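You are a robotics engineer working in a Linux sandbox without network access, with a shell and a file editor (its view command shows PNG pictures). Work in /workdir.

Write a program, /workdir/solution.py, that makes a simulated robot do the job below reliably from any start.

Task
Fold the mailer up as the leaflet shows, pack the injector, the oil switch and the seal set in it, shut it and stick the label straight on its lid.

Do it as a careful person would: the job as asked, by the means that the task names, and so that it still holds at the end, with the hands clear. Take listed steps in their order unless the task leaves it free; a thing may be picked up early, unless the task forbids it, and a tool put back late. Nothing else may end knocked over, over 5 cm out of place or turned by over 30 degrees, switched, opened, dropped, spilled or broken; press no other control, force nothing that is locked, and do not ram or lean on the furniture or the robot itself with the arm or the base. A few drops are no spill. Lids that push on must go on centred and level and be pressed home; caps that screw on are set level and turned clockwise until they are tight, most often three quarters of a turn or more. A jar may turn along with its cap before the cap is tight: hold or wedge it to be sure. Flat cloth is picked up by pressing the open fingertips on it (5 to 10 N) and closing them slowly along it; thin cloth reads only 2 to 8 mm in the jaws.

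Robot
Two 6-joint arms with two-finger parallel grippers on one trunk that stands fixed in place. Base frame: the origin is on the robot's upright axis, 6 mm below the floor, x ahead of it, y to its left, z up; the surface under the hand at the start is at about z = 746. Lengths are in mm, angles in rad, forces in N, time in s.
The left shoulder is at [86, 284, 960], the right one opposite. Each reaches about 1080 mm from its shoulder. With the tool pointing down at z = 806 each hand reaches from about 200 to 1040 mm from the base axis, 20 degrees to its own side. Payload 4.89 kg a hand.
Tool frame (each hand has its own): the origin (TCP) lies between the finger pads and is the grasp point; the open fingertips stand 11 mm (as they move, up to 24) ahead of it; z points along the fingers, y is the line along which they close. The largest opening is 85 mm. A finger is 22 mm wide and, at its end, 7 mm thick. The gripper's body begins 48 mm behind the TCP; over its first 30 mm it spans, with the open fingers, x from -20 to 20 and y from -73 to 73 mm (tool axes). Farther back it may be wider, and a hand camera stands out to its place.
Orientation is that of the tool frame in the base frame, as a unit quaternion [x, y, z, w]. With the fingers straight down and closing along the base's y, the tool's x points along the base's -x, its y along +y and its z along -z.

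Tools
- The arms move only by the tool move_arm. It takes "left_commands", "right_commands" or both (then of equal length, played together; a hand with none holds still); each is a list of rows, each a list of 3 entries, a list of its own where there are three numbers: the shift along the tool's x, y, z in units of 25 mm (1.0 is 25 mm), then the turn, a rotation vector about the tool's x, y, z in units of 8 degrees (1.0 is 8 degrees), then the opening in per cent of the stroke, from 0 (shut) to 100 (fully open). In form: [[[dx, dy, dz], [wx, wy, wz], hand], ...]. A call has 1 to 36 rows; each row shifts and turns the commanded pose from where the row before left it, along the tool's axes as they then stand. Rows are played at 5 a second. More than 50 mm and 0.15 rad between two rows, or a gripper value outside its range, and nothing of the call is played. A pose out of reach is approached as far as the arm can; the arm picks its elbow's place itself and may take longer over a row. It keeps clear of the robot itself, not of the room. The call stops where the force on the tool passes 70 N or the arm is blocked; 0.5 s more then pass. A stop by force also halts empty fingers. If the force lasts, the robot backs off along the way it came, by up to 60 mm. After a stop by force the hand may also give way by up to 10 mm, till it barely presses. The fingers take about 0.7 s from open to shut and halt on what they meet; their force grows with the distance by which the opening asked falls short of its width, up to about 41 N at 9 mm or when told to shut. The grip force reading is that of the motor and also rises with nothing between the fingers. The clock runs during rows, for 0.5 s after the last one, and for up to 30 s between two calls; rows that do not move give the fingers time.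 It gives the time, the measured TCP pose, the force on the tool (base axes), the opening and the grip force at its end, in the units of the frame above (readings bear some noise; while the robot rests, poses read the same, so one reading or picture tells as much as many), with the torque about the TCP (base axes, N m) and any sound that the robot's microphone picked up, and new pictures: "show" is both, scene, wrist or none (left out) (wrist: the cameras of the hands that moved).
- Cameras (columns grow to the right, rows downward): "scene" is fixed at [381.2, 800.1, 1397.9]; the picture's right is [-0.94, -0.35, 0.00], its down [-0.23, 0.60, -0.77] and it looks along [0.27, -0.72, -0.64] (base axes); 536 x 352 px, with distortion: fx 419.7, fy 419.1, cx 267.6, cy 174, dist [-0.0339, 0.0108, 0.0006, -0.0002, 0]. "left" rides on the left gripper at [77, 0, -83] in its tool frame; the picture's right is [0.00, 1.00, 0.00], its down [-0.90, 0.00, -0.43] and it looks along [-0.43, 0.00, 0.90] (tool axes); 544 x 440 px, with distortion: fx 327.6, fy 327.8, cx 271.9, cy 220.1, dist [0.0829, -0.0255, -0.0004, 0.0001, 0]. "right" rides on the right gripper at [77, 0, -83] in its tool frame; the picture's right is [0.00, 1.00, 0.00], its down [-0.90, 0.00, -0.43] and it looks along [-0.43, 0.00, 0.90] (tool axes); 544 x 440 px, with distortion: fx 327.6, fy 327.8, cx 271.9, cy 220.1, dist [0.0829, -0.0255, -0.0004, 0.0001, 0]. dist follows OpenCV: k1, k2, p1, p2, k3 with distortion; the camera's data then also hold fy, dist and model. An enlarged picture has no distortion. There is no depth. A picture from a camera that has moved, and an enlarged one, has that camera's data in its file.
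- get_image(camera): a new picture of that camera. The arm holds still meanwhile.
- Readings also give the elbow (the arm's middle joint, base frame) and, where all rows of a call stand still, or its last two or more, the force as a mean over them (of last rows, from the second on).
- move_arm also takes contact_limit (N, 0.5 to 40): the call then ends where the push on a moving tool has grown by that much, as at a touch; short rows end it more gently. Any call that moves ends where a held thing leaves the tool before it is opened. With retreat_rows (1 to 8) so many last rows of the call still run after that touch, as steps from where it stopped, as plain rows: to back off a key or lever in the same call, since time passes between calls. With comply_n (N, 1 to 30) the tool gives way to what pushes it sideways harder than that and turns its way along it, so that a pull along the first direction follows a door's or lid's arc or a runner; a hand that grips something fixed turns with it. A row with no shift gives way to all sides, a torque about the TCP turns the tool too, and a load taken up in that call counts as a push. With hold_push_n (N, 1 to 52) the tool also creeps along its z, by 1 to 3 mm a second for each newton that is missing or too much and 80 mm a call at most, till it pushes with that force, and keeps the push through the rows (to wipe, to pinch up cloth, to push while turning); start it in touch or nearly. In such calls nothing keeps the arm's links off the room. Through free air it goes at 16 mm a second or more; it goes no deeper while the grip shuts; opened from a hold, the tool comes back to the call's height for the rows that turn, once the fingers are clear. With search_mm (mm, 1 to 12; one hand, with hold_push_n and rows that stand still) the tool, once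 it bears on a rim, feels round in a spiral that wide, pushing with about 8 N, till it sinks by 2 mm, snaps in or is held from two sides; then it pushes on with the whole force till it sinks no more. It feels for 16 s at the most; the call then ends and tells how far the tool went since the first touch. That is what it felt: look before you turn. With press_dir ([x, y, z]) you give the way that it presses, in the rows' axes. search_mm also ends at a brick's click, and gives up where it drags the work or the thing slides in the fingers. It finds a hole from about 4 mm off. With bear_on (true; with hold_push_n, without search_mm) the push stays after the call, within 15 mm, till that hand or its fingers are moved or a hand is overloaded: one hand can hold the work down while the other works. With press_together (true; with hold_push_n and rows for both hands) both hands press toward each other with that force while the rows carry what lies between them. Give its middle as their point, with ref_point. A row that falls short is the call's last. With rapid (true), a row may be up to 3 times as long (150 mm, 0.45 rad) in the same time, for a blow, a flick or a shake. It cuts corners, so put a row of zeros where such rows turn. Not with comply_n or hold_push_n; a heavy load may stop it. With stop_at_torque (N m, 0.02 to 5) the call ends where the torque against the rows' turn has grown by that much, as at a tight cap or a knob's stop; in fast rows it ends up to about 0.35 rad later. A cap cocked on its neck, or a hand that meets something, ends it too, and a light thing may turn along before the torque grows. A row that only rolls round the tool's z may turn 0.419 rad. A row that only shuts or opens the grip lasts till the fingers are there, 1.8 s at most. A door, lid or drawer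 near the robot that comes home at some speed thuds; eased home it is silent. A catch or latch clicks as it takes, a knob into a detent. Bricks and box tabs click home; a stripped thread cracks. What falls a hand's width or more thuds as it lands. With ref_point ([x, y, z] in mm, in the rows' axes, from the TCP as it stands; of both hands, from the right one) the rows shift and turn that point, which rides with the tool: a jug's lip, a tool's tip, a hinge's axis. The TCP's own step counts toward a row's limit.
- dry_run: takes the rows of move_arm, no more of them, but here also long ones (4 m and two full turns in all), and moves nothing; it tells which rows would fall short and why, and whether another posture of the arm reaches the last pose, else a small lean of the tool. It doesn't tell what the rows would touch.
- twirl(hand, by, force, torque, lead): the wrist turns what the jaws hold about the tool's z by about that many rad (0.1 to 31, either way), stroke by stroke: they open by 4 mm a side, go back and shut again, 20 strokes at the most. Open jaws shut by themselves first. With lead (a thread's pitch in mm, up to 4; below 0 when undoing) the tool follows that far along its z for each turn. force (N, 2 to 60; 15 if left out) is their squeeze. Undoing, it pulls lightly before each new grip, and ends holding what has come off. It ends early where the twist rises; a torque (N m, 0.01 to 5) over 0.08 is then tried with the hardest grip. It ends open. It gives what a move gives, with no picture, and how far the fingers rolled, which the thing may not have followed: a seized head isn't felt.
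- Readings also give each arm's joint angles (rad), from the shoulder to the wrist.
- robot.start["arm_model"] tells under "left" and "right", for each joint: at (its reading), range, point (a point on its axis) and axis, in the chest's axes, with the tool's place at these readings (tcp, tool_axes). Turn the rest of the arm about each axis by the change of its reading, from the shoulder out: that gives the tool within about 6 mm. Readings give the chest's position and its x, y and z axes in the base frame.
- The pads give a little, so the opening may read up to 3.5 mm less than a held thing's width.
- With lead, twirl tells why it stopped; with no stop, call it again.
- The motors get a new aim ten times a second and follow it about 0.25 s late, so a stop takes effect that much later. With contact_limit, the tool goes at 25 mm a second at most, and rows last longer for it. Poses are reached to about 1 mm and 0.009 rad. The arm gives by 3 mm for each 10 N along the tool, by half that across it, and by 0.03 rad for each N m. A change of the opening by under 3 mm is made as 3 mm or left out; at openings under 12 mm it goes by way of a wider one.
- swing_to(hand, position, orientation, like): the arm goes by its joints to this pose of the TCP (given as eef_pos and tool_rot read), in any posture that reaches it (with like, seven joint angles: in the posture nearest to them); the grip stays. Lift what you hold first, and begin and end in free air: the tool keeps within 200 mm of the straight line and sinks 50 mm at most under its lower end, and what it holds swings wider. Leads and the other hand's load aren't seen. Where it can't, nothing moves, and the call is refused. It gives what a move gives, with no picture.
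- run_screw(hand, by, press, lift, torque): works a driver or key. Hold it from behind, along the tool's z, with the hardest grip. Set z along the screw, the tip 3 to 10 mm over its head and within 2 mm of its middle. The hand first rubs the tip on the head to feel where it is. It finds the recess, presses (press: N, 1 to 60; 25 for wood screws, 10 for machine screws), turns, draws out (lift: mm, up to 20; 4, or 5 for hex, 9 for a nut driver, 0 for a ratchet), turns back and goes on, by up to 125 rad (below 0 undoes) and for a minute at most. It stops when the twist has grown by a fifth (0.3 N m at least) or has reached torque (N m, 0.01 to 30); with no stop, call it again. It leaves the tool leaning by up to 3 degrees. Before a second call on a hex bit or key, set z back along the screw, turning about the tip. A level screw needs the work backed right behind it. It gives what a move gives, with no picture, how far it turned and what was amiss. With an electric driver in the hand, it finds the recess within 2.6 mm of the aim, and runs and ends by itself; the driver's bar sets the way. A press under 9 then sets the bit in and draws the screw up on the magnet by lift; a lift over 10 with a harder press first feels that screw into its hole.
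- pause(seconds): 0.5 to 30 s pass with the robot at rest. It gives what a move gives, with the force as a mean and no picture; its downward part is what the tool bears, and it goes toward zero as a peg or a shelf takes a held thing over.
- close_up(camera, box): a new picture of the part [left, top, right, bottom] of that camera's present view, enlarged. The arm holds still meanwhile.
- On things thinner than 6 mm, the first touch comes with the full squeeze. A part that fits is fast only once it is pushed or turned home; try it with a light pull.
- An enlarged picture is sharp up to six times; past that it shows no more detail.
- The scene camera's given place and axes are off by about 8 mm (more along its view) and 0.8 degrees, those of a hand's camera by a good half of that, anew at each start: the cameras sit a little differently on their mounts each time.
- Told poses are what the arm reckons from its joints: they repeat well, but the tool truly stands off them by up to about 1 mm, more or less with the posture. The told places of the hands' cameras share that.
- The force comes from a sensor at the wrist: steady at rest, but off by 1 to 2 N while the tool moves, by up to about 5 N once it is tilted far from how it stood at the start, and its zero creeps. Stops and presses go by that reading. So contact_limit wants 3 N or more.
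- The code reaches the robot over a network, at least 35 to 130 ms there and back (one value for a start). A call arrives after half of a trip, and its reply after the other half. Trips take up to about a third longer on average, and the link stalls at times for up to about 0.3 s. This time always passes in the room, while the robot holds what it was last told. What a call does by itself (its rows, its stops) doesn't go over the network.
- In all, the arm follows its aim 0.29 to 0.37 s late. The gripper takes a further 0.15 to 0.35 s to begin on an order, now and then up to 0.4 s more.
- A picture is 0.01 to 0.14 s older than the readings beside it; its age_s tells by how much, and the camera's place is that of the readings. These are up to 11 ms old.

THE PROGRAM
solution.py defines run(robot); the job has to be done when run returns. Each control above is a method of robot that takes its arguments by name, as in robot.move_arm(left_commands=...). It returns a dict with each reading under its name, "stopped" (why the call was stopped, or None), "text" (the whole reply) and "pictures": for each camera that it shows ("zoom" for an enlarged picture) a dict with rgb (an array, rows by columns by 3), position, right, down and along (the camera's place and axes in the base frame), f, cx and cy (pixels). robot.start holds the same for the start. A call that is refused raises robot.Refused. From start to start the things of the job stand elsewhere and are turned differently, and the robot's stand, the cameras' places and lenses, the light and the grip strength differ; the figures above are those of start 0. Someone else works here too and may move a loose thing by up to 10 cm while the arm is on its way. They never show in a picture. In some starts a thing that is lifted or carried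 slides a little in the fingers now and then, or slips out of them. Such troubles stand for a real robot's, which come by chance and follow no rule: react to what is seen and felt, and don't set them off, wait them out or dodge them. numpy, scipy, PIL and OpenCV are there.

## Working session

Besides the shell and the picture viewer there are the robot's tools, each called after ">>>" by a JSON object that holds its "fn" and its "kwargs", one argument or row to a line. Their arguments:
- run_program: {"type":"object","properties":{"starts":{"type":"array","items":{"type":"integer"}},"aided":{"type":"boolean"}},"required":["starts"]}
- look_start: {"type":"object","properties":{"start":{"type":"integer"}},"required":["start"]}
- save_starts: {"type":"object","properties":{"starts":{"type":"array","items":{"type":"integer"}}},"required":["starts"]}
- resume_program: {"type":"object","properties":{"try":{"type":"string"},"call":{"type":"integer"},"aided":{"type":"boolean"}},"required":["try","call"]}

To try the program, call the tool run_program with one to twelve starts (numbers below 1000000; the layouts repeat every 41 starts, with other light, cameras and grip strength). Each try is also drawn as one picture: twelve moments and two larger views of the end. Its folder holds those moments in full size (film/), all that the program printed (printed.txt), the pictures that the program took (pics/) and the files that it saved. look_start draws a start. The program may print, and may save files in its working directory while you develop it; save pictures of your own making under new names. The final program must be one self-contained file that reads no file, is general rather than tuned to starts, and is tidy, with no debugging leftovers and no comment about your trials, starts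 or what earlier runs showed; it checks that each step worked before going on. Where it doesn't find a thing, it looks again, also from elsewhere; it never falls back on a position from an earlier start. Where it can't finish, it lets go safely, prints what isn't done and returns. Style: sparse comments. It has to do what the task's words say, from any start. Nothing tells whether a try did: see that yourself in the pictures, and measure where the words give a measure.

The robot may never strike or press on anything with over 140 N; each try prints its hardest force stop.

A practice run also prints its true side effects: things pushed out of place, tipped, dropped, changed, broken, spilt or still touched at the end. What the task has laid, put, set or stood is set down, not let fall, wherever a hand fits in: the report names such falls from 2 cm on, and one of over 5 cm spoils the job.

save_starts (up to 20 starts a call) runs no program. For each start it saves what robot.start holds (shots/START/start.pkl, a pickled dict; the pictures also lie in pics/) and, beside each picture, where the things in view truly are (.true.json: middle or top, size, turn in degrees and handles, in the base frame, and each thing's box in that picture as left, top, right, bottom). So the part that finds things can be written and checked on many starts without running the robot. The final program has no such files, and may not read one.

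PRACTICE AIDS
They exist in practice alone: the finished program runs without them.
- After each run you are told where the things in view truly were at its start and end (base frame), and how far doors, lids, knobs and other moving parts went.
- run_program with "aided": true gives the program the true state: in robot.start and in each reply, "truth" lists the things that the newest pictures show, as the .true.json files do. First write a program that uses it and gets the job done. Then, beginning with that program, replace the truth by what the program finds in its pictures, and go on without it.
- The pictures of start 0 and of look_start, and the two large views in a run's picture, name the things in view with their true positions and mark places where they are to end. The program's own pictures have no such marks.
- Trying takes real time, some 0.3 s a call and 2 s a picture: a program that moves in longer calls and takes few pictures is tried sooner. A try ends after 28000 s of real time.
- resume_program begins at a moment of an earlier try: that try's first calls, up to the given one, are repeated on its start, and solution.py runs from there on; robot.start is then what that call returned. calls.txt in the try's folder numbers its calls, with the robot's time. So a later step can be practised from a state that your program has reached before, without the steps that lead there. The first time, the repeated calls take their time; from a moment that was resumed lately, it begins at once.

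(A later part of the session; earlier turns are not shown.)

```bash
cd /workdir && cat dev/place.py
```

```text
PLACE = dict(x=15, y=15, yaw=5)


class Job(Rig):
    """The robot and what it knows of the scene."""

    def __init__(self, robot):
        super().__init__(robot)
        self.mounts, self.cartons = {}, {}
        self.box = self.edge = self.label = self.whites = None

    @property
    def M(self):
        return frame_of(self.box)

    def look(self, paths=None, hands=None):
        if paths:
            self.move(paths, speed=200, rest=2)
        poses = {h: self.measured(h) for h in self.at}
        views = [View(h, self.robot.get_image(camera=h)['pictures'][h], self.mounts, poses) for h in hands or paths]
        keep(self, views)  # DEBUG
        return views


def frame_of(state):
    return Frame((state['x'], state['y'], state['z']), state['yaw'])


def over(g, hand, goal, height=130):
    """A way to the goal that first rises to this height above the table."""
    level = g.box['z'] + height
    return [p.moved(UP * max(0, level - p.tip[2])) for p in (g.at[hand], goal)] + [goal]


def overviews(g):
    """Pairs of pictures of the whole table, from one vantage after another."""
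    room = Frame((0, 0, 740), -90)
    for across, ahead, distance, tilt in ((270, 565, 540, 0), (270, 830, 570, 18), (470, 720, 500, 10),
                                          (170, 720, 480, 10)):
        poses = {HAND[s]: viewpoint(room, (s * across, ahead, 0), distance, lean(tilt, -90, -90)) for s in HAND}
        yield g.look({h: [g.at[h].moved(UP * max(0, 1010 - g.at[h].tip[2])), p] for h, p in poses.items()})


def find_blank(g, z):
    views = []
    for pair in overviews(g):
        views += pair
        if len(views) > 2:
            state = MAILER.fit(spot_blank(views, z), views, dict(PLACE, z=10), (12, 8, 5))
            if MAILER.support(state, views, reach=5).sum() > 200:
                return state, views
    raise Halt('the flat mailer was not found')


def middle(g):
    """A frame at the middle of the flat blank."""
    return Frame(g.M.point(0, 50, 0), g.M.yaw)


def survey(g):
    g.box, views = find_blank(g, 741)
    square = Frame(middle(g).o, -90)
    for across, tilt, toward, camera in ((50, 28, -45, -20), (60, 34, -35, -150)):
        views += g.look({HAND[s]: viewpoint(square, (s * across, 0, 0), 380, slant(s, tilt, toward, camera))
                         for s in HAND})
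    mounts = {(h, i): 4 if i < 3 else 0.5 for h in g.at for i in range(6)}
    g.box = MAILER.fit(g.box, views, {**PLACE, 'z': 10, **mounts}, (12, 7, 4))
    g.move({HAND[s]: [above(square, (s * 105, 0), tilted(s, 8, 0), g.box['z'] - square.o[2] + z) for z in (116, 16)]
            for s in HAND})
    g.move({h: p.moved(UP * -19) for h, p in g.at.items()}, speed=30, rest=1)
    if min(g.force(h)[2] for h in g.at) < 3:
        g.move({h: p.moved(UP * -7) for h, p in g.at.items()}, speed=30, rest=1)
    g.box['z'] = np.mean([g.measured(h).tip[2] for h in g.at]) - 3.2
    g.move({h: p.moved(UP * 60) for h, p in g.at.items()})
    g.box = MAILER.fit(g.box, views, {**PLACE, **mounts}, (5, 3, 2, 2))
    g.mounts.update({k: g.box.pop(k) for k in mounts})
    g.whites, z = card_colour(views, g.box), g.box['z']
    more = overviews(g)
    while not find_things(g, views):
        pair = next(more, None)
        if pair is None:
            raise Halt('the table edge, the label or a carton was not found')
        views += pair
    close = g.look({HAND[s]: over(g, HAND[s], g.edge.pose((s * 200, 90, 220), lean(0, 0, -90))) for s in HAND})
    g.edge = table_edge(close, z, g.edge) or g.edge
    versus(g, 'survey edge %.0f %.1f' % (g.edge.o[0], g.edge.yaw))  # DEBUG


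def find_things(g, views):
    z = g.box['z']
    g.edge, g.label = table_edge(views[:2] + views[8:], z), spot_label(views[:4] + views[8:], g.whites, z)
    if not (g.edge and g.label):
        return False
    g.label = LABEL.fit(g.label, views, dict(PLACE, z=2))
    g.cartons = {name: find_carton(views, g.whites, name, z, lambda p: on_table(g, p), 9) for name in CARTONS}
    return all(g.cartons.values())


def on_table(g, p):
    return 0 < g.edge.local(p)[1] < 620 and abs(p[1]) < 750


def outside(frame, size, P):
    """Distance of points from an oblong that is centred in a frame."""
    return np.linalg.norm(np.maximum(abs(frame.local(P)[..., :2]) - vec(*size[:2]) / 2, 0), axis=-1)


FEEDER = (120, 118, 75)
OVERHANG = 20.0
NOOK = vec(164.6, 73.1)


def feeder(g):
    return Frame(frame_of(g.label).point(0, 36, -FEEDER[2]), g.label['yaw'])


def workplace(g, room=300, depth=OVERHANG):
    """A place for the mailer with this much room to the feeder, this far behind the table's edge."""
    corners = g.edge.local([feeder(g).point(c * (120, 164, 0)) for c in CORNERS])
    return Frame(g.edge.point(min(280, corners[:, 0].min()) - room, depth, 0), g.edge.yaw)


def bench(g):
    """Where the folded box is packed and shut."""
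    return workplace(g, 230, np.clip(620 - g.edge.o[0], 85, 210))


def outlines(path):
    """Points on the blank's rim along a path of its middle; a path's rows are x, y, z, yaw."""
    rim = MAILER.spot[MAILER.cut][::3] - (0, 50, 0)
    return np.array([rim @ turn('z', p[3]).T + p[:3] for p in path])


def plan_slide(g):
    """A path to the workplace that keeps off the feeder and off what stands at the back of the table."""
    start, work = vec(*middle(g).o, g.M.yaw), workplace(g)
    yaw = start[3] + wrap(work.yaw - start[3])
    pivot, goal = work.point(0, 160, 0), vec(*work.point(0, 60, 0), yaw)
    routes = [[start, goal]]
    for bearing in (-90, -120, -150, 180, -60):
        for length in (10, 60, 130):
            aside = start + (*work.R @ vec(cosd(bearing), sind(bearing), 0) * length, 0)
            routes += [[start, aside, goal], [start, aside, vec(*pivot, start[3]), vec(*pivot, yaw), goal]]
    best = []
    for route in routes:
        path = np.vstack([start] + [np.linspace(a, b, 2 + int(np.linalg.norm((b - a) * (1, 1, 1, 3)) / 14))[1:]
                                    for a, b in zip(route, route[1:])])
        rim = outlines(path)
        room = outside(feeder(g), FEEDER, rim).min(1)
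        cell = np.clip(g.M.local(rim[g.edge.local(rim)[..., 1] > 440])[:, :2] * 2 + 700, 0, 1399).astype(int)
        strays = (MAILER.raster[cell[:, 1], cell[:, 0]] == 255).sum()
        near_edge = np.maximum(0, 60 - g.edge.local(path[1:, :3])[:, 1]).sum()
        best.append((10 * np.maximum(0, 25 - room).sum() + 5 * strays + near_edge + len(path), len(best), path))
    return min(best)[2]


def above(frame, spot, R, height):
    """Shut fingers whose lowest point is this high over a spot."""
    return frame.pose(touching((*spot, height), -UP, R), R)


def stretch(p, side=-1):
    """How far a point lies beyond the easy reach of an upright hand."""
    return np.linalg.norm(p[:2] - (60, -420 * side)) - 880


def reaching(p, side, camera):
    """Tool axes as upright as the arm's reach allows at this point."""
    tilt = np.interp(stretch(p, side), (-500, -420, 0, 150), (-8, 0, 0, 35))
    return lean(tilt, np.degrees(np.arctan2(-420 * side - p[1], 60 - p[0])), camera)


def fingers_at(place, spots, height):
    """Shut fingers of the right and the left hand at two spots beside the blank."""
    poses = {}
    for side, spot in zip(HAND, spots):
        p = Frame(place[:3], place[3]).point(spot[0], spot[1] - 50, height)
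        R = reaching(p, side, place[3] - 90 * np.sign(spots[0][0]))
        poses[HAND[side]] = Pose((*p[:2], touching(p, -UP, R)[2]), R, 0)
    return poses


def shove(g, path, loose, snug):
    """Set the fingers down at the loose spots and push the blank along the path from the snug ones."""
    g.move({h: over(g, h, p) for h, p in fingers_at(path[0], loose, 12).items()})
    g.move(fingers_at(path[0], loose, -0.7), speed=35)
    steps = [fingers_at(p, snug, -0.7) for p in path]
    g.move({h: [s[h] for s in steps] for h in g.at}, speed=110 if len(path) > 4 else 25, rest=2)
    g.move({h: [p, p.moved(UP * 40)] for h, p in fingers_at(path[-1], loose, 1).items()})
    x, y, _ = Frame(path[-1, :3], path[-1, 3]).point(0, -50, 0)
    g.box.update(x=x, y=y, yaw=path[-1, 3])


def slide(g, path):
    """Cage the blank by two opposite nooks between ear and side flap, and take it as far as one stroke goes."""
    def merit(nook):
        swing = abs(wrap(path[:, 3] + np.degrees(np.arctan2(nook[1], nook[0])) + 90))
        return np.cumprod(swing < 72).sum(), (path[0, 3] - path[-1, 3]) * nook.prod()

    nook = max((NOOK * (u, v) for u in (1, -1) for v in (1, -1)), key=merit)
    spots = np.array([nook, -nook])
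    shove(g, path[:merit(nook)[0]], spots + 7 * np.sign(spots), spots + 3 * np.sign(spots))


def square_up(g, work):
    """Push each side flap by its edge to where it belongs."""
    ends = [np.sign(work.local(g.M.point(side * 185, 0, 0))[1]) for side in HAND]
    path = np.array([(*middle(g).o, g.M.yaw), (*work.point(0, 50, 0), g.M.yaw + wrap(work.yaw - g.M.yaw))])
    shove(g, path, *[[(side * 185, end * v) for side, end in zip(HAND, ends)] for v in (78, 69.3)])


def locate_blank(g):
    square = Frame(middle(g).o, -90)
    views = g.look({HAND[s]: over(g, HAND[s], viewpoint(square, (s * 90, 0, 0), 380, tilted(s, 12, 0))) for s in HAND})
    state = MAILER.fit(g.box, views, PLACE, (16, 10, 5, 2.5, 2))
    note('support %.2f' % MAILER.support(state, views).mean(), 'lag', g.M.local(frame_of(state).o).round(1), round(state['yaw'] - g.M.yaw, 1))  # DEBUG
    if MAILER.support(state, views).mean() < 0.6:
        state = dict(find_blank(g, g.box['z'])[0], z=g.box['z'])
    g.box = state
    versus(g, 'blank')  # DEBUG


def place_blank(g):
    for _ in range(10):
        work, path = workplace(g), plan_slide(g)
        rim = outlines(path)
        fingers = [Frame(p[:3], p[3]).point(u, v, 0) for p in path for u in (-185, 185) for v in (-140, 40)]
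        later = [bench(g).point(u, v, 0) for u in range(-250, 200, 30) for v in range(-80, 161, 30)]
        clear_away(g, np.vstack([*rim, *fingers, *later, rim[-1] - 30 * work.R[:, 0]]))
        off = work.local(g.M.o)
        note('off', off.round(1), round(wrap(g.M.yaw - work.yaw), 1))  # DEBUG
        if abs(off[0]) < 15 and abs(off[1]) + 4 * abs(wrap(g.M.yaw - work.yaw)) < 6:
            return
        if abs(off[0]) < 15 and abs(off[1]) + 3 * abs(wrap(g.M.yaw - work.yaw)) < 45:
            square_up(g, work)
        else:
            slide(g, path)
        locate_blank(g)
    raise Halt('the flat mailer would not slide to the edge of the table')


def clear_away(g, swept):
    """Set aside the cartons that lie far off or where the blank will pass."""
    for name in sorted(CARTONS, key=lambda n: -g.cartons[n].o[1]):
        size = CARTONS[name][0]
        for _ in range(4):
            if outside(g.cartons[name], size, swept).min() > 15 and stretch(g.cartons[name].o) < 0:
                break
            grip = pick(g, name, across=True)
            carton = g.cartons[name]
            spots = [Frame(g.edge.point(-left, depth, 0), carton.yaw)
                     for left in range(300, 601, 15) for depth in range(90, 361, 15)]
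            others = np.vstack([f.point(c * k * CARTONS[n][0]) for n, f in g.cartons.items() if n != name
                                for c in CORNERS[:4] for k in ((1, 1, 0), (0, 1, 0))])
            spot = min(spots, key=lambda f: np.linalg.norm(f.o - carton.o) + 50 * (
                max(0, 40 - outside(f, size, swept).min()) + max(0, 50 - outside(f, size, others).min())
                + max(0, 500 - f.o[0]) + max(0, stretch(f.o) + 20)))
            goal = setting(grip, carton, spot)
            g.move({'left': [grip.moved(UP * 40), goal.moved(UP * 40), goal.moved(UP * 8)]})
            if holds(g, name, across=True):
                g.move({'left': goal.moved(-UP)}, speed=20, contact_limit=6)
                g.cartons[name] = spot
                let_go(g, 'left', 16)
            else:
                let_go(g, 'left', 16)
                seek_carton(g, name)
        else:
            raise Halt('the %s could not be set aside' % name)


def setting(grip, carton, spot):
    """The hand's pose when the carton that it grips lies on a spot."""
    level = unit(grip.R[:, 1] * (1, 1, 0))
    x = np.cross(level, grip.R[:, 2])
    return spot.pose(carton.local(grip.tip), carton.R.T @ aim(np.cross(x, level), x), grip.gap)


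def let_go(g, hand, wider):
    g.move({hand: g.at[hand].moved(gap=min(85, g.at[hand].gap + wider))}, rest=3)
    g.move({hand: g.at[hand].moved(UP * 90)})


def holds(g, name, across):
    return g.width('left') > CARTONS[name][0][across] - 3.6


def seek_carton(g, name):
    for views in overviews(g):
        found = find_carton(views, g.whites, name, g.box['z'], lambda p: on_table(g, p), 9)
        if found:
            g.cartons[name] = found
            return
    raise Halt('the %s was not found' % name)


def pick(g, name, across, depth=14):
    """Grip a carton from above with the left hand, across its width or along its length."""
    size = CARTONS[name][0]

    def grip_pose():
        carton = g.cartons[name]
        R = reaching(carton.o, -1, 180 + wrap(carton.yaw + (0 if across else 90) - 180, 180))
        return Pose(carton.point(0, 0, max(size[2] - depth, 3 + 42 * abs(R[2, 1]))), R, min(85, size[across] + 22))

    for _ in range(7):
        hover = grip_pose().moved(UP * 100)
        views = g.look({'left': over(g, 'left', hover, 100)})
        found = find_carton(views, g.whites, name, g.box['z'], lambda p: on_table(g, p), 5)
        if not found:
            seek_carton(g, name)
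            continue
        g.cartons[name] = found
        if not fake(g) and name in g.robot.T: note('pick', name, found.local(g.robot.T[name]['centre']).round(1), round(wrap(g.robot.T[name]['yaw'] - found.yaw, 180), 1))  # DEBUG
        grip = grip_pose()
        if np.linalg.norm((grip.tip - hover.tip)[:2]) > 25:
            continue
        g.move({'left': [grip.moved(UP * 60), grip.moved(UP * (depth + 12))]})
        if g.move({'left': grip}, speed=25, contact_limit=7):
            continue
        grip = grip.moved(gap=size[across] - 5)
        g.move({'left': grip}, rest=4)
        note('grip', g.width('left'), g.last.get('left_finger_force'))  # DEBUG
        if holds(g, name, across):
            return grip
        let_go(g, 'left', 25)
    raise Halt('the %s could not be gripped' % name)
```

```bash
cd /workdir && cat dev/see.py dev/main.py dev/dbg.py
```

```text
LENS = vec(77, 0, -83)


def viewpoint(frame, target, distance, R, gap=0.0):
    """The pose from which the hand's camera sees a point past its own fingers."""
    tcp = np.asarray(target, float) - R @ (distance * vec(-sind(10), 0, cosd(10)) + LENS)
    return frame.pose(tcp + R[:, 2] * tip_length(gap), R, gap)


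def hand_capsules(pose, whole):
    half = pose.gap / 2
    parts = [((0, 0, -85), (0, 0, -260), 45)]
    for s in (1, -1):
        parts += [((0, s * (half + 6), -5), (0, s * (half + 8), -50), 16),
                  ((0, s * (half + 18), -58), (0, s * 52, -100), 24)]
    if whole:
        parts += [((82, 0, -130), (-45, 0, -130), 34), ((0, 0, -265), (0, 0, -300), 120)]
    return [(pose.tip + pose.R @ vec(*a), pose.tip + pose.R @ vec(*b), r) for a, b, r in parts]


class View:
    """A picture of a hand's camera; mounts holds how the cameras truly sit."""

    def __init__(self, hand, picture, mounts, poses):
        self.hand, self.mounts, self.rgb = hand, mounts, np.asarray(picture['rgb'])
        self.raw = dict(picture)  # DEBUG
        self.place = vec(*picture['position'])
        self.axes = np.column_stack([picture[k] for k in ('right', 'down', 'along')])
        self.focal = vec(picture['f'], picture.get('fy', picture['f']))
        self.middle = vec(picture['cx'], picture['cy'])
        self.dist = picture.get('dist', np.zeros(5))
        self.smooth = cv2.GaussianBlur(self.rgb.astype('f4'), (0, 0), 0.7)
        self.blue = np.ascontiguousarray(self.smooth[..., 2])
        self.blockers = [c for h, p in poses.items() for c in hand_capsules(p, h != hand)]

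    def camera(self, state=None):
        d = vec(*[(state or {}).get((self.hand, i), self.mounts.get((self.hand, i), 0.0)) for i in range(6)])
        return self.place + self.axes @ d[:3], self.axes @ cv2.Rodrigues(np.radians(d[3:]))[0]

    def project(self, P, state=None):
        eye, axes = self.camera(state)
        d = (P - eye) @ axes
        depth = np.maximum(d[..., 2], 1e-3)
        x, y, k = d[..., 0] / depth, d[..., 1] / depth, self.dist
        r2 = np.minimum(x * x + y * y, 1.6)
        s = 1 + k[0] * r2 + k[1] * r2 * r2 + 2 * k[2] * np.clip(y, -2, 2) + 2 * k[3] * np.clip(x, -2, 2)
        return np.stack([x * s + k[3] * r2, y * s + k[2] * r2], -1) * self.focal + self.middle

    def shows(self, P):
        """Which points lie in the picture and are not behind a hand."""
        uv = self.project(P)
        ok = (uv > 4).all(-1) & (uv < vec(*self.blue.shape[::-1]) - 5).all(-1)
        eye = self.camera()[0]
        ray = P - eye
        length2 = (ray * ray).sum(-1)
        for a, b, r in self.blockers:
            for c in np.linspace(a, b, 2 + int(1.5 * np.linalg.norm(b - a) / r)) - eye:
                along = ray @ c
                t = np.clip(along / length2, 0, 1)
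                ok &= c @ c - 2 * t * along + t * t * length2 > r * r
        return ok

    def sample(self, image, uv):
        uv = np.clip(uv, -10, 2000).astype('f4')
        return cv2.remap(image, uv[..., 0], uv[..., 1], cv2.INTER_LINEAR, borderMode=cv2.BORDER_REPLICATE)

    def steps(self, uv, normal, reach):
        """How sharply the picture turns from pale to dark along these normals, every half pixel."""
        at = np.arange(-int(2 * reach) - 2, int(2 * reach) + 3) / 2
        line = uv[:, None] + at[:, None] * normal[:, None]
        across = normal[:, None, ::-1] * (1, -1)
        b = sum(self.sample(self.blue, line + k * across) for k in (-1.5, 0, 1.5)) / 3
        level = maximum_filter1d(b, 11, axis=1)[:, 2:-2]
        return at[2:-2], (b[:, :-4] - b[:, 4:]) / (level + 15)


class Sheet:
    """Hinged panels whose outlines are matched to pictures. A state holds x, y, z, yaw and the creases' angles."""

    def __init__(self, panels, thickness):
        self.panels, self.names, self.thickness = panels, list(panels), thickness
        self.raster = np.full((1400, 1400), 255, np.uint8)
        rows = []
        for i, (name, (parent, crease, way, outline)) in enumerate(panels.items()):
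            corners = np.array(outline, float)
            cv2.fillPoly(self.raster, [np.round(corners * 2 + 700).astype(np.int32)], i)
            creases = [(c, w, o) for n, (p, c, w, o) in panels.items() if p and name in (n, p)]
            for a, b in zip(corners, np.roll(corners, -1, 0)):
                n = int(np.linalg.norm(b - a) / 5)
                for t in (np.arange(n) + 0.5) / max(n, 1):
                    p = a + t * (b - a)
                    cut = not any(abs((p - c) @ w) < 0.1 for c, w, _ in creases)
                    rows.append((i, cut, *p, 0, *unit(b - a)[::-1] * (1, -1), 0))
        rows = np.array(rows)
        self.owner, self.cut, self.spot, self.out = rows[:, 0].astype(int), rows[:, 1] > 0, rows[:, 2:5], rows[:, 5:]

    def frames(self, s):
        R0 = turn('z', s['yaw']) @ turn('x', s.get('pitch', 0)) @ turn('y', s.get('roll', 0))
        R, t = zip(*[panel_frame(n, s, self.panels) for n in self.names])
        return R0 @ np.array(R), np.array(t) @ R0.T + (s['x'], s['y'], s['z'])

    def first_hit(self, frames, eye, P, skip):
        """Distance past each point at which its line of sight meets another panel."""
        length = np.linalg.norm(P - eye, axis=1)
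        first = np.full(len(P), np.inf)
        for i, (R, t) in enumerate(zip(*frames)):
            e, ray = (eye - t) @ R, (P - eye) @ R
            k = (self.thickness * (e[2] > 0) - e[2]) / np.where(abs(ray[:, 2]) < 1e-6, 1e-6, ray[:, 2])
            cell = np.clip((e[:2] + k[:, None] * ray[:, :2]) * 2 + 700.5, 0, 1399).astype(int)
            hit = (self.raster[cell[:, 1], cell[:, 0]] == i) & (k > 0) & (skip != i)
            first = np.where(hit, np.minimum(first, (k - 1) * length), first)
        return first

    def edges(self, s, view, only=None):
        """The outline points that this view should show: their numbers, flat places, pixels and normals."""
        frames = R, t = self.frames(s)
        eye = view.camera(s)[0]
        n = np.flatnonzero(np.isin(self.owner, [self.names.index(k) for k in only or self.names]))
        R, t, spot = R[self.owner[n]], t[self.owner[n]], self.spot[n].copy()
        spot[:, 2] = self.thickness * (((eye - t) * R[:, :, 2]).sum(1) > 0)
        P, out = np.einsum('nij,nj->ni', R, spot) + t, np.einsum('nij,nj->ni', R, self.out[n])
        uv = view.project(P, s)
        along = view.project(P + np.cross(R[:, :, 2], out), s) - uv
        normal = along[:, ::-1] * (1, -1) / (np.linalg.norm(along, axis=1)[:, None] + 1e-9)
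        spread = ((view.project(P + out, s) - uv) * normal).sum(1)
        normal *= np.sign(spread)[:, None]
        far_face = P + R[:, :, 2] * (self.thickness - 2 * spot[:, 2:])
        rim = ((view.project(far_face, s) - uv) * normal).sum(1)
        margin = out * (2 / np.maximum(abs(spread), 0.2))[:, None]
        ok = view.shows(P) & (abs(spread) > 0.2)
        ok &= self.first_hit(frames, eye, P - margin, self.owner[n]) > -3
        beyond = self.first_hit(frames, eye, P + margin, self.owner[n])
        ok &= np.isinf(beyond) | (self.cut[n] & (rim > 1.2) & (beyond > -3))
        return n[ok], spot[ok], uv[ok], normal[ok]

    def support(self, s, views, only=None, reach=2.0):
        """For each outline point in sight, how clearly the pictures show an edge there, from 0 to 1."""
        found = [np.zeros(0)]
        for view in views:
            _, _, uv, normal = self.edges(s, view, only)
            if len(uv):
                found.append(np.clip((view.steps(uv, normal, reach)[1].max(1) - 0.06) / 0.1, 0, 1))
        return np.concatenate(found)

    def scan(self, s, views, key, values, only=None):
        scores = [(self.support({**s, key: v}, views, only) - 0.4).sum() for v in values]
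        return {**s, key: float(values[int(np.argmax(np.convolve(scores, (1, 2, 1), 'same')))])}

    def fit(self, start, views, free, reaches=(8, 4, 2.5, 2), only=None):
        """Refine the free entries of a state; free gives how far off each may be."""
        keys, sigma = list(free), vec(*free.values())
        x = x0 = vec(*[start.get(k, 0.0) for k in keys])

        def state(values):
            return {**start, **dict(zip(keys, values))}

        def misses(values):
            s = state(values)
            R, t = self.frames(s)
            return np.concatenate([((view.project(np.einsum('nij,nj->ni', R[own], spot) + t[own], s) - goal)
                                    * normal).sum(1) for view, own, spot, goal, normal in matches])

        for reach in reaches:
            matches = []
            for view in views:
                n, spot, uv, normal = self.edges(state(x), view, only)
                if len(n):
                    at, drop = view.steps(uv, normal, reach + 0.5)
                    best = (drop * np.exp(-0.5 * (at / reach) ** 2))[:, 1:-1].argmax(1) + 1
                    for _ in range(2):
                        a, b, c = [drop[np.arange(len(n)), best + k] for k in (-1, 0, 1)]
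                        shift = at[best] + 0.25 * (a - c) / np.minimum(a - 2 * b + c, -1e-6)
                        best = np.clip(best + (c > b) - 1 * (a > b), 1, len(at) - 2)
                    ok = (b > 0.09) & (b >= np.maximum(a, c))
                    matches.append((view, self.owner[n][ok], spot[ok], (uv + shift[:, None] * normal)[ok], normal[ok]))
            if sum(len(m[1]) for m in matches) < 5:
                break
            miss = misses(x)
            J = np.column_stack([(misses(x + 0.02 * e) - miss) / 0.02 for e in np.eye(len(x))])
            step = np.zeros(len(x))
            for scale in np.linspace(reach / 2, reach / 4, 6):
                weight = 0.3 / (1 + ((miss + J @ step) / scale) ** 2)
                step = -np.linalg.solve(J.T * weight @ J + np.diag(sigma ** -2),
                                        J.T * weight @ miss + (x - x0) / sigma ** 2)
            x = x + step
        self.matches = matches  # DEBUG
        return state(x)


MAILER = Sheet(PANELS, 3.0)
CELL = 4.0
GRID = np.dstack(np.meshgrid(np.arange(250, 1300, CELL), np.arange(-900, 900, CELL)))


def from_above(view, z):
    """The picture laid out on a level plane over GRID, and where it holds."""
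    P = np.dstack([GRID, np.full(GRID.shape[:2], z)])
    return view.sample(view.smooth, view.project(P)) + 4, view.shows(P)


def wood_and_card(view, z):
    rgb, seen = from_above(view, z)
    warm, yellow = np.log(rgb[..., 0] / rgb[..., 2]), np.log(rgb[..., 1] / rgb[..., 2])
    middle = seen & (abs(GRID[..., 0] - 750) < 170) & (abs(GRID[..., 1]) < 600)
    if middle.sum() < 100:
        return np.zeros_like(seen), np.zeros_like(seen), seen
    sure = middle & (yellow > np.percentile(yellow[middle], 85) - 0.15)
    wood = (abs(yellow - np.median(yellow[sure])) < 0.2) & (abs(warm - np.median(warm[sure])) < 0.3)
    card = (warm < np.median(warm[sure]) - 0.4) & (rgb[..., 2] > 1.3 * np.median(rgb[..., 2][sure]))
    return wood & seen, card & seen, seen


def spot_blank(views, z):
    """Rough place of the flat blank, by matching its shape at every turn."""
    evidence = np.clip(sum(card * 1.0 - wood for wood, card, _ in [wood_and_card(v, z) for v in views]), -1, 1)
    shape = cv2.resize((MAILER.raster < 255).astype('f4'), (175, 175), interpolation=cv2.INTER_AREA)
    shape = 2 * shape - cv2.dilate(shape, np.ones((11, 11)))
    best = []
    for yaw in range(-180, 180, 3):
        turned = cv2.warpAffine(shape, cv2.getRotationMatrix2D((87, 87), -yaw, 1), (175, 175))
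        score = cv2.filter2D(evidence.astype('f4'), -1, turned, borderType=cv2.BORDER_CONSTANT)
        best.append((score.max(), *GRID.reshape(-1, 2)[score.argmax()], z, yaw))
    return dict(zip(('x', 'y', 'z', 'yaw'), max(best)[1:]))


def table_edge(views, z, near=None):
    """A frame on the table's front edge, with x along it to the right and y into the table."""
    along = np.arange(-500.0, 501, 8)
    if near is None:
        near, depth, turns = Frame((500, 0, z), -90), np.arange(-260.0, 261), np.arange(-14, 14.1, 0.2)
    else:
        depth, turns = np.arange(-45.0, 46), np.arange(-2, 2.01, 0.05)
    P = near.o + along[:, None, None] * near.R[:, 0] + depth[None, :, None] * near.R[:, 1]
    rise = np.zeros(P.shape[:2], 'f4')
    for view in views:
        rgb = view.sample(view.smooth, view.project(P)) + 4
        yellow = cv2.GaussianBlur(np.log(rgb[..., 1] ** 2 / rgb[..., 2] / rgb[..., 0]), (9, 1), 1.5)
        rise += np.clip(np.gradient(yellow, axis=1), 0, 0.08) * view.shows(P)
    best = []
    for a in turns:
        cols = np.arange(len(depth)) + along[:, None] * np.tan(np.radians(a))
        score = np.sum([np.interp(c, np.arange(len(depth)), r, 0, 0) for c, r in zip(cols, rise)], axis=0)
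        best.append((score.max(), depth[score.argmax()], a))
    score, shift, a = max(best)
    return Frame(near.point(0, shift, 0), near.yaw + a) if score > 0.8 else None


# name: (size, the colour channel that stands out, and by how much)
CARTONS = {'injector': ((105, 46, 22), 0, 0.5), 'seal set': ((70, 45, 22), 1, 0.11),
           'oil switch': ((60, 36, 32), 2, 0.17)}
COMPASS = np.array([(cosd(a), sind(a)) for a in range(0, 360, 10)])
CORNERS = np.array([(x, y, z) for z in (0, 1) for x, y in ((-0.5, -0.5), (0.5, -0.5), (0.5, 0.5), (-0.5, 0.5))])


def carton_blobs(view, white, name, level):
    """Patches of a carton's colour: where they would lie at that level, their size in mm2 and their outline."""
    _, channel, margin = CARTONS[name]
    tone = np.log(view.smooth / white + 0.03)
    lead = tone[..., channel] - np.delete(tone, channel, axis=2).max(2)
    mask = ((lead > margin) & (tone.max(2) > -1.9)).astype(np.uint8)
    eye, axes = view.camera()
    join = 2 * int(6 * view.focal[0] / (eye[2] - level)) + 1
    count, labels = cv2.connectedComponents(cv2.dilate(mask, np.ones((join, join))))
    for k in np.argsort(-np.bincount(labels[mask > 0], minlength=count))[:8]:
        pixels = np.argwhere((labels == k) & (mask > 0))[:, ::-1]
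        if len(pixels) > 30:
            hull = cv2.convexHull(pixels.astype('f4'))[:, 0]
            rays = np.c_[(hull - view.middle) / view.focal, np.ones(len(hull))] @ axes.T
            if (rays[:, 2] < -0.2).all():
                flat = (eye + rays * (level - eye[2]) / rays[:, 2:])[:, :2]
                yield (flat.max(0) + flat.min(0)) / 2, cv2.contourArea(flat.astype('f4')), hull


def find_carton(views, whites, name, floor, where, tolerance):
    """The frame under a carton's middle, with x along its length; where tells which places count."""
    size = vec(*CARTONS[name][0])
    fits = []
    for view in views:
        for spot, area, hull in carton_blobs(view, whites[view.hand], name, floor + size[2] / 2):
            if not (0.35 < area / size[0] / size[1] < 3.2 and where(vec(*spot, floor))):
                continue
            scale = np.linalg.norm(view.camera()[0] - (*spot, floor)) / view.focal[0]

            def corners(q):
                return CORNERS * size @ turn('z', q[2]).T + (q[0], q[1], floor)

            def misses(q):
                outline = (view.project(corners(q)) @ COMPASS.T).max(0) + q[3]
                spare = (outline - (hull @ COMPASS.T).max(0)) * scale
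                return np.append(np.where(spare > 0, 2 * np.log1p(abs(spare) / 2), spare), 3 * q[3])

            fit = min((least_squares(misses, (*spot, a, 0), loss='soft_l1', max_nfev=25) for a in (0, 45, 90, 135)),
                      key=lambda f: f.cost)
            hidden = 1 - view.shows(corners(fit.x)).mean()
            fits.append((np.sqrt(np.mean(fit.fun ** 2)) + 4 * hidden + 0.5 * scale, *fit.x[:3]))
    if fits and min(fits)[0] < tolerance:
        _, x, y, yaw = min(fits)
        note('tcarton', name, np.round(min(fits), 1))  # DEBUG
        return Frame((x, y, floor), yaw)
    return None


LABEL = Sheet({'label': (None, (0, 0), (0, 1), both_halves([(55, -46), (55, 46)]))}, 0.0)
FEEDER_HEIGHT = 75.0


def spot_label(views, whites, z):
    """Rough place of the label: a pale oblong with the dark feeder behind it."""
    shape = np.zeros((2, 61, 61), 'f4')
    shape[0, 19:42, 17:44] = 1
    shape[1, 42:55, 15:46] = 1
    shape[0] = 2 * shape[0] - cv2.dilate(shape[0], np.ones((5, 5)))
    pale, dark = np.zeros((2, *GRID.shape[:2]), 'f4')
    for view in views:
        rgb, seen = from_above(view, z + FEEDER_HEIGHT)
        rgb = rgb / whites[view.hand]
        pale += seen * (cv2.morphologyEx(rgb[..., 2], cv2.MORPH_CLOSE, np.ones((5, 5))) > 0.7)
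        dark += seen * ((rgb[..., 2] < 0.5) & (rgb[..., 2] > rgb[..., 1]) & (rgb[..., 2] < 1.8 * rgb[..., 0]))
    best = []
    for yaw in range(-180, 180, 3):
        warp = cv2.getRotationMatrix2D((30, 30), -yaw, 1)
        a, b = [cv2.filter2D(np.minimum(e, 1), -1, cv2.warpAffine(k, warp, (61, 61))) / k[k > 0].sum()
                for e, k in zip((pale, dark), shape)]
        score = a * np.maximum(b, 0)
        best.append((score.max(), *GRID.reshape(-1, 2)[score.argmax()], z + FEEDER_HEIGHT, yaw))
    return dict(zip(('x', 'y', 'z', 'yaw'), max(best)[1:])) if max(best)[0] > 0.25 else None


def card_colour(views, s):
    """The colour that each hand's camera gives the flat blank."""
    P = np.mgrid[-80:81:10, -100:281:10, 3:4].reshape(3, -1).T @ turn('z', s['yaw']).T + (s['x'], s['y'], s['z'])
    return {h: np.median(np.vstack([v.sample(v.smooth, v.project(P)[None])[0][v.shows(P)]
                                    for v in views if v.hand == h]), axis=0) for h in ('left', 'right')}


STEPS = [('finding the things', survey),
         ('laying out the mailer', place_blank),
         ('raising the back wall', raise_back),
         ('raising the front wall', raise_front),
         ('rolling in the right wall', right_wall),
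         ('', right_latch),  # DEBUG
         ('rolling in the left wall', left_wall),
         ('', left_roll),  # DEBUG
         ('packing the cartons', pack),
         ('folding the wings', fold_wings),
         ('folding the tuck flap', fold_tuck),
         ('shutting the lid', shut),
         ('sticking on the label', stick_label)]


def withdraw(g):
    """Set down what is held, let go and raise both hands clear."""
    for hand in g.at:
        try:
            if g.width(hand) > max(25, g.at[hand].gap + 1):
                g.move({hand: g.at[hand].moved(UP * -100)}, speed=25, contact_limit=6)
            g.move({hand: g.at[hand].moved(gap=min(85, g.width(hand) + 14))}, rest=3)
            g.move({hand: g.at[hand].moved(UP * max(0, 950 - g.at[hand].tip[2]))}, speed=25, contact_limit=20)
        except (Halt, g.robot.Refused) as trouble:
            print('The %s hand is not clear: %s.' % (hand, trouble))


def run(robot):
    g = Job(robot)
    for i, (_, step) in enumerate(STEPS):
        try:
            step(g)
        except (Halt, robot.Refused) as trouble:
            print('Stopped: %s. Not done: %s.' % (trouble, ', '.join(name for name, _ in STEPS[i:])))
            return withdraw(g)
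    print('The mailer is folded, packed, shut and labelled.')


import pickle, time, traceback
LOG = open('log.txt', 'w', buffering=1)
def note(*a):
    print(*a, file=LOG)
def fake(g): return type(g.robot).__name__=='Fake'
def short(n):
    return (n if isinstance(n,str) else 'RL'[n[1]<0]+n[0]).replace('mailer ','').replace('right ','R').replace('left ','L').replace(' wall','').replace('wall ','').replace('lid wing','wing').replace(' flap','').replace('ack ear','e').replace('ront ear','e')
def log(g, hands):
    r = g.last
    extra = [l for l in r['text'].split('\n') if not l.startswith(('time_s', 'left_', 'right_', 'chest', 'left joints', 'right joints'))]
    s = 't=%.1f' % r['time_s']
    M = g.M if getattr(g,'box',None) else Frame((0, 0, 0), 0)
    f = lambda a: ','.join('%.0f' % x for x in a)
    for h in [h for h in g.at if h in hands or np.linalg.norm(g.force(h))>45]:
        m = g.measured(h)
        s += ' | %s %s e %s F %s g %.1f' % (h[0], f(M.local(m.tip)), f((m.tip - g.at[h].tip) @ M.R), f(g.force(h) @ M.R), r[h + '_grip_width'])
    note(s.replace('-0,','0,').replace('-0 ','0 '), *[e[:110] for e in extra])
class Spy:
    def __init__(s, robot): s.r=robot; s.start=robot.start; s.Refused=robot.Refused; s.n=0; s.T={}; s.all={}
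    def __getattr__(s, name):
        def call(**k):
            s.n+=1; r=getattr(s.r,name)(**k)
            if name=='move_arm': s.T={}
            if r.get('pictures'):
                s.T.update({t['name']:t for t in r.get('truth',[])}); s.all.update(s.T)
            return r
        return call
def versus(g,tag,keys=()):
    """Compare the belief with the truth of the newest pictures."""
    if fake(g): return
    T=g.robot.T; m=T.get('mailer'); A={short(n):t['now'] for n,t in T.items() if 'now' in t}
    s='SEE %s'%tag
    if m: s+=' err %.1f,%.1f,%.1f %.1fd t%d'%(*g.M.local(vec(*m['centre'])-UP*1.5),wrap(m['yaw']-g.M.yaw),m['tilt'])
    s+=''.join(' %s=%.0f/%s'%(short(k),g.box[k],'%.0f'%A.pop(short(k)) if short(k) in A else '?') for k in keys)
    note(s,'|',' '.join('%s=%.0f'%kv for kv in sorted(A.items()) if abs(kv[1])>1.5 and abs(kv[1]-90)>3.5))
def tell(g,tag,*cams):
    if fake(g): return
    for c in cams: g.robot.get_image(camera=c)
    versus(g,tag)
def carton_note(g,name,f):
    if fake(g): return
    t=g.robot.T.get(name); fm=lambda o,y:'%.1f,%.1f,%.0f %.0fd'%(*g.M.local(o),wrap(y-g.M.yaw,180))
    if f or (t and in_box(g,t['centre'])): note('CART',name,fm(f.o,f.yaw) if f else None,'/',fm(t['centre'],t['yaw'])+' t%d'%t['tilt'] if t else '')
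def lab(g,tag,L):
    if fake(g): return
    g.robot.get_image(camera='right')
    t=g.robot.T.get('label'); f=g.robot.T.get('label feeder'); s=lambda a:','.join('%.0f'%x for x in a)
    note('LAB',tag,t and '%s y%.0f t%d z%s'%(s(L.local(t['centre'])),wrap(t['yaw']-L.yaw),t['tilt'],s(vec(*t['foot_top_z'])-L.o[2])) or '',f and 'feed %s t%d'%(s(frame_of(g.label).local(f['centre'])),f['tilt']) or '','F',s(g.force('right')@L.R),g.width('right'))
def keep(g,views):
    if fake(g): return
    pickle.dump(dict(views=[(v.hand,v.raw) for v in views],poses={h:vars(g.measured(h)) for h in g.at},T=dict(g.robot.T),state=freeze(g)),open('v%03d.pkl'%g.robot.n,'wb'))
def freeze(g):
    def f(x):
        if isinstance(x,Pose): return ('Pose',x.tip.tolist(),x.R.tolist(),x.gap)
        if isinstance(x,Frame): return ('Frame',x.o.tolist(),float(x.yaw))
        if isinstance(x,dict): return {k:f(v) for k,v in x.items()}
        if isinstance(x,np.ndarray): return ('array',x.tolist())
        return x.item() if isinstance(x,np.generic) else x
    return f({k:v for k,v in vars(g).items() if k not in('robot','last')})
def thaw(x):
    if isinstance(x,dict): return {k:thaw(v) for k,v in x.items()}
    if isinstance(x,tuple) and x[0]=='Pose': return Pose(x[1],np.array(x[2]),x[3])
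    if isinstance(x,tuple) and x[0]=='Frame': return Frame(*x[1:])
    if isinstance(x,tuple) and x[0]=='array': return np.array(x[1])
    return x
def run(robot):
    g = Job(Spy(robot))
    names=[f.__name__ for _,f in STEPS]
    if RESUME: vars(g).update(thaw(RESUME[1])); g.robot.n=RESUME[0]
    try:
        for _,f in STEPS[names.index(FIRST):names.index(LAST)+1]:
            note('STAGE',f.__name__,g.robot.n,'t=%.0f'%g.last['time_s'])
            open('s_%s.txt'%f.__name__,'w').write(repr((g.robot.n,freeze(g))))
            f(g)
        note('DONE',g.robot.n,'t=%.0f'%g.last['time_s'])
        open('s_next.txt','w').write(repr((g.robot.n,freeze(g))))
    except Halt as e:
        note('HALT', e)
    except Exception:
        note('CRASH', traceback.format_exc())
    if g.box: tell(g,'end','scene','left','right')
```

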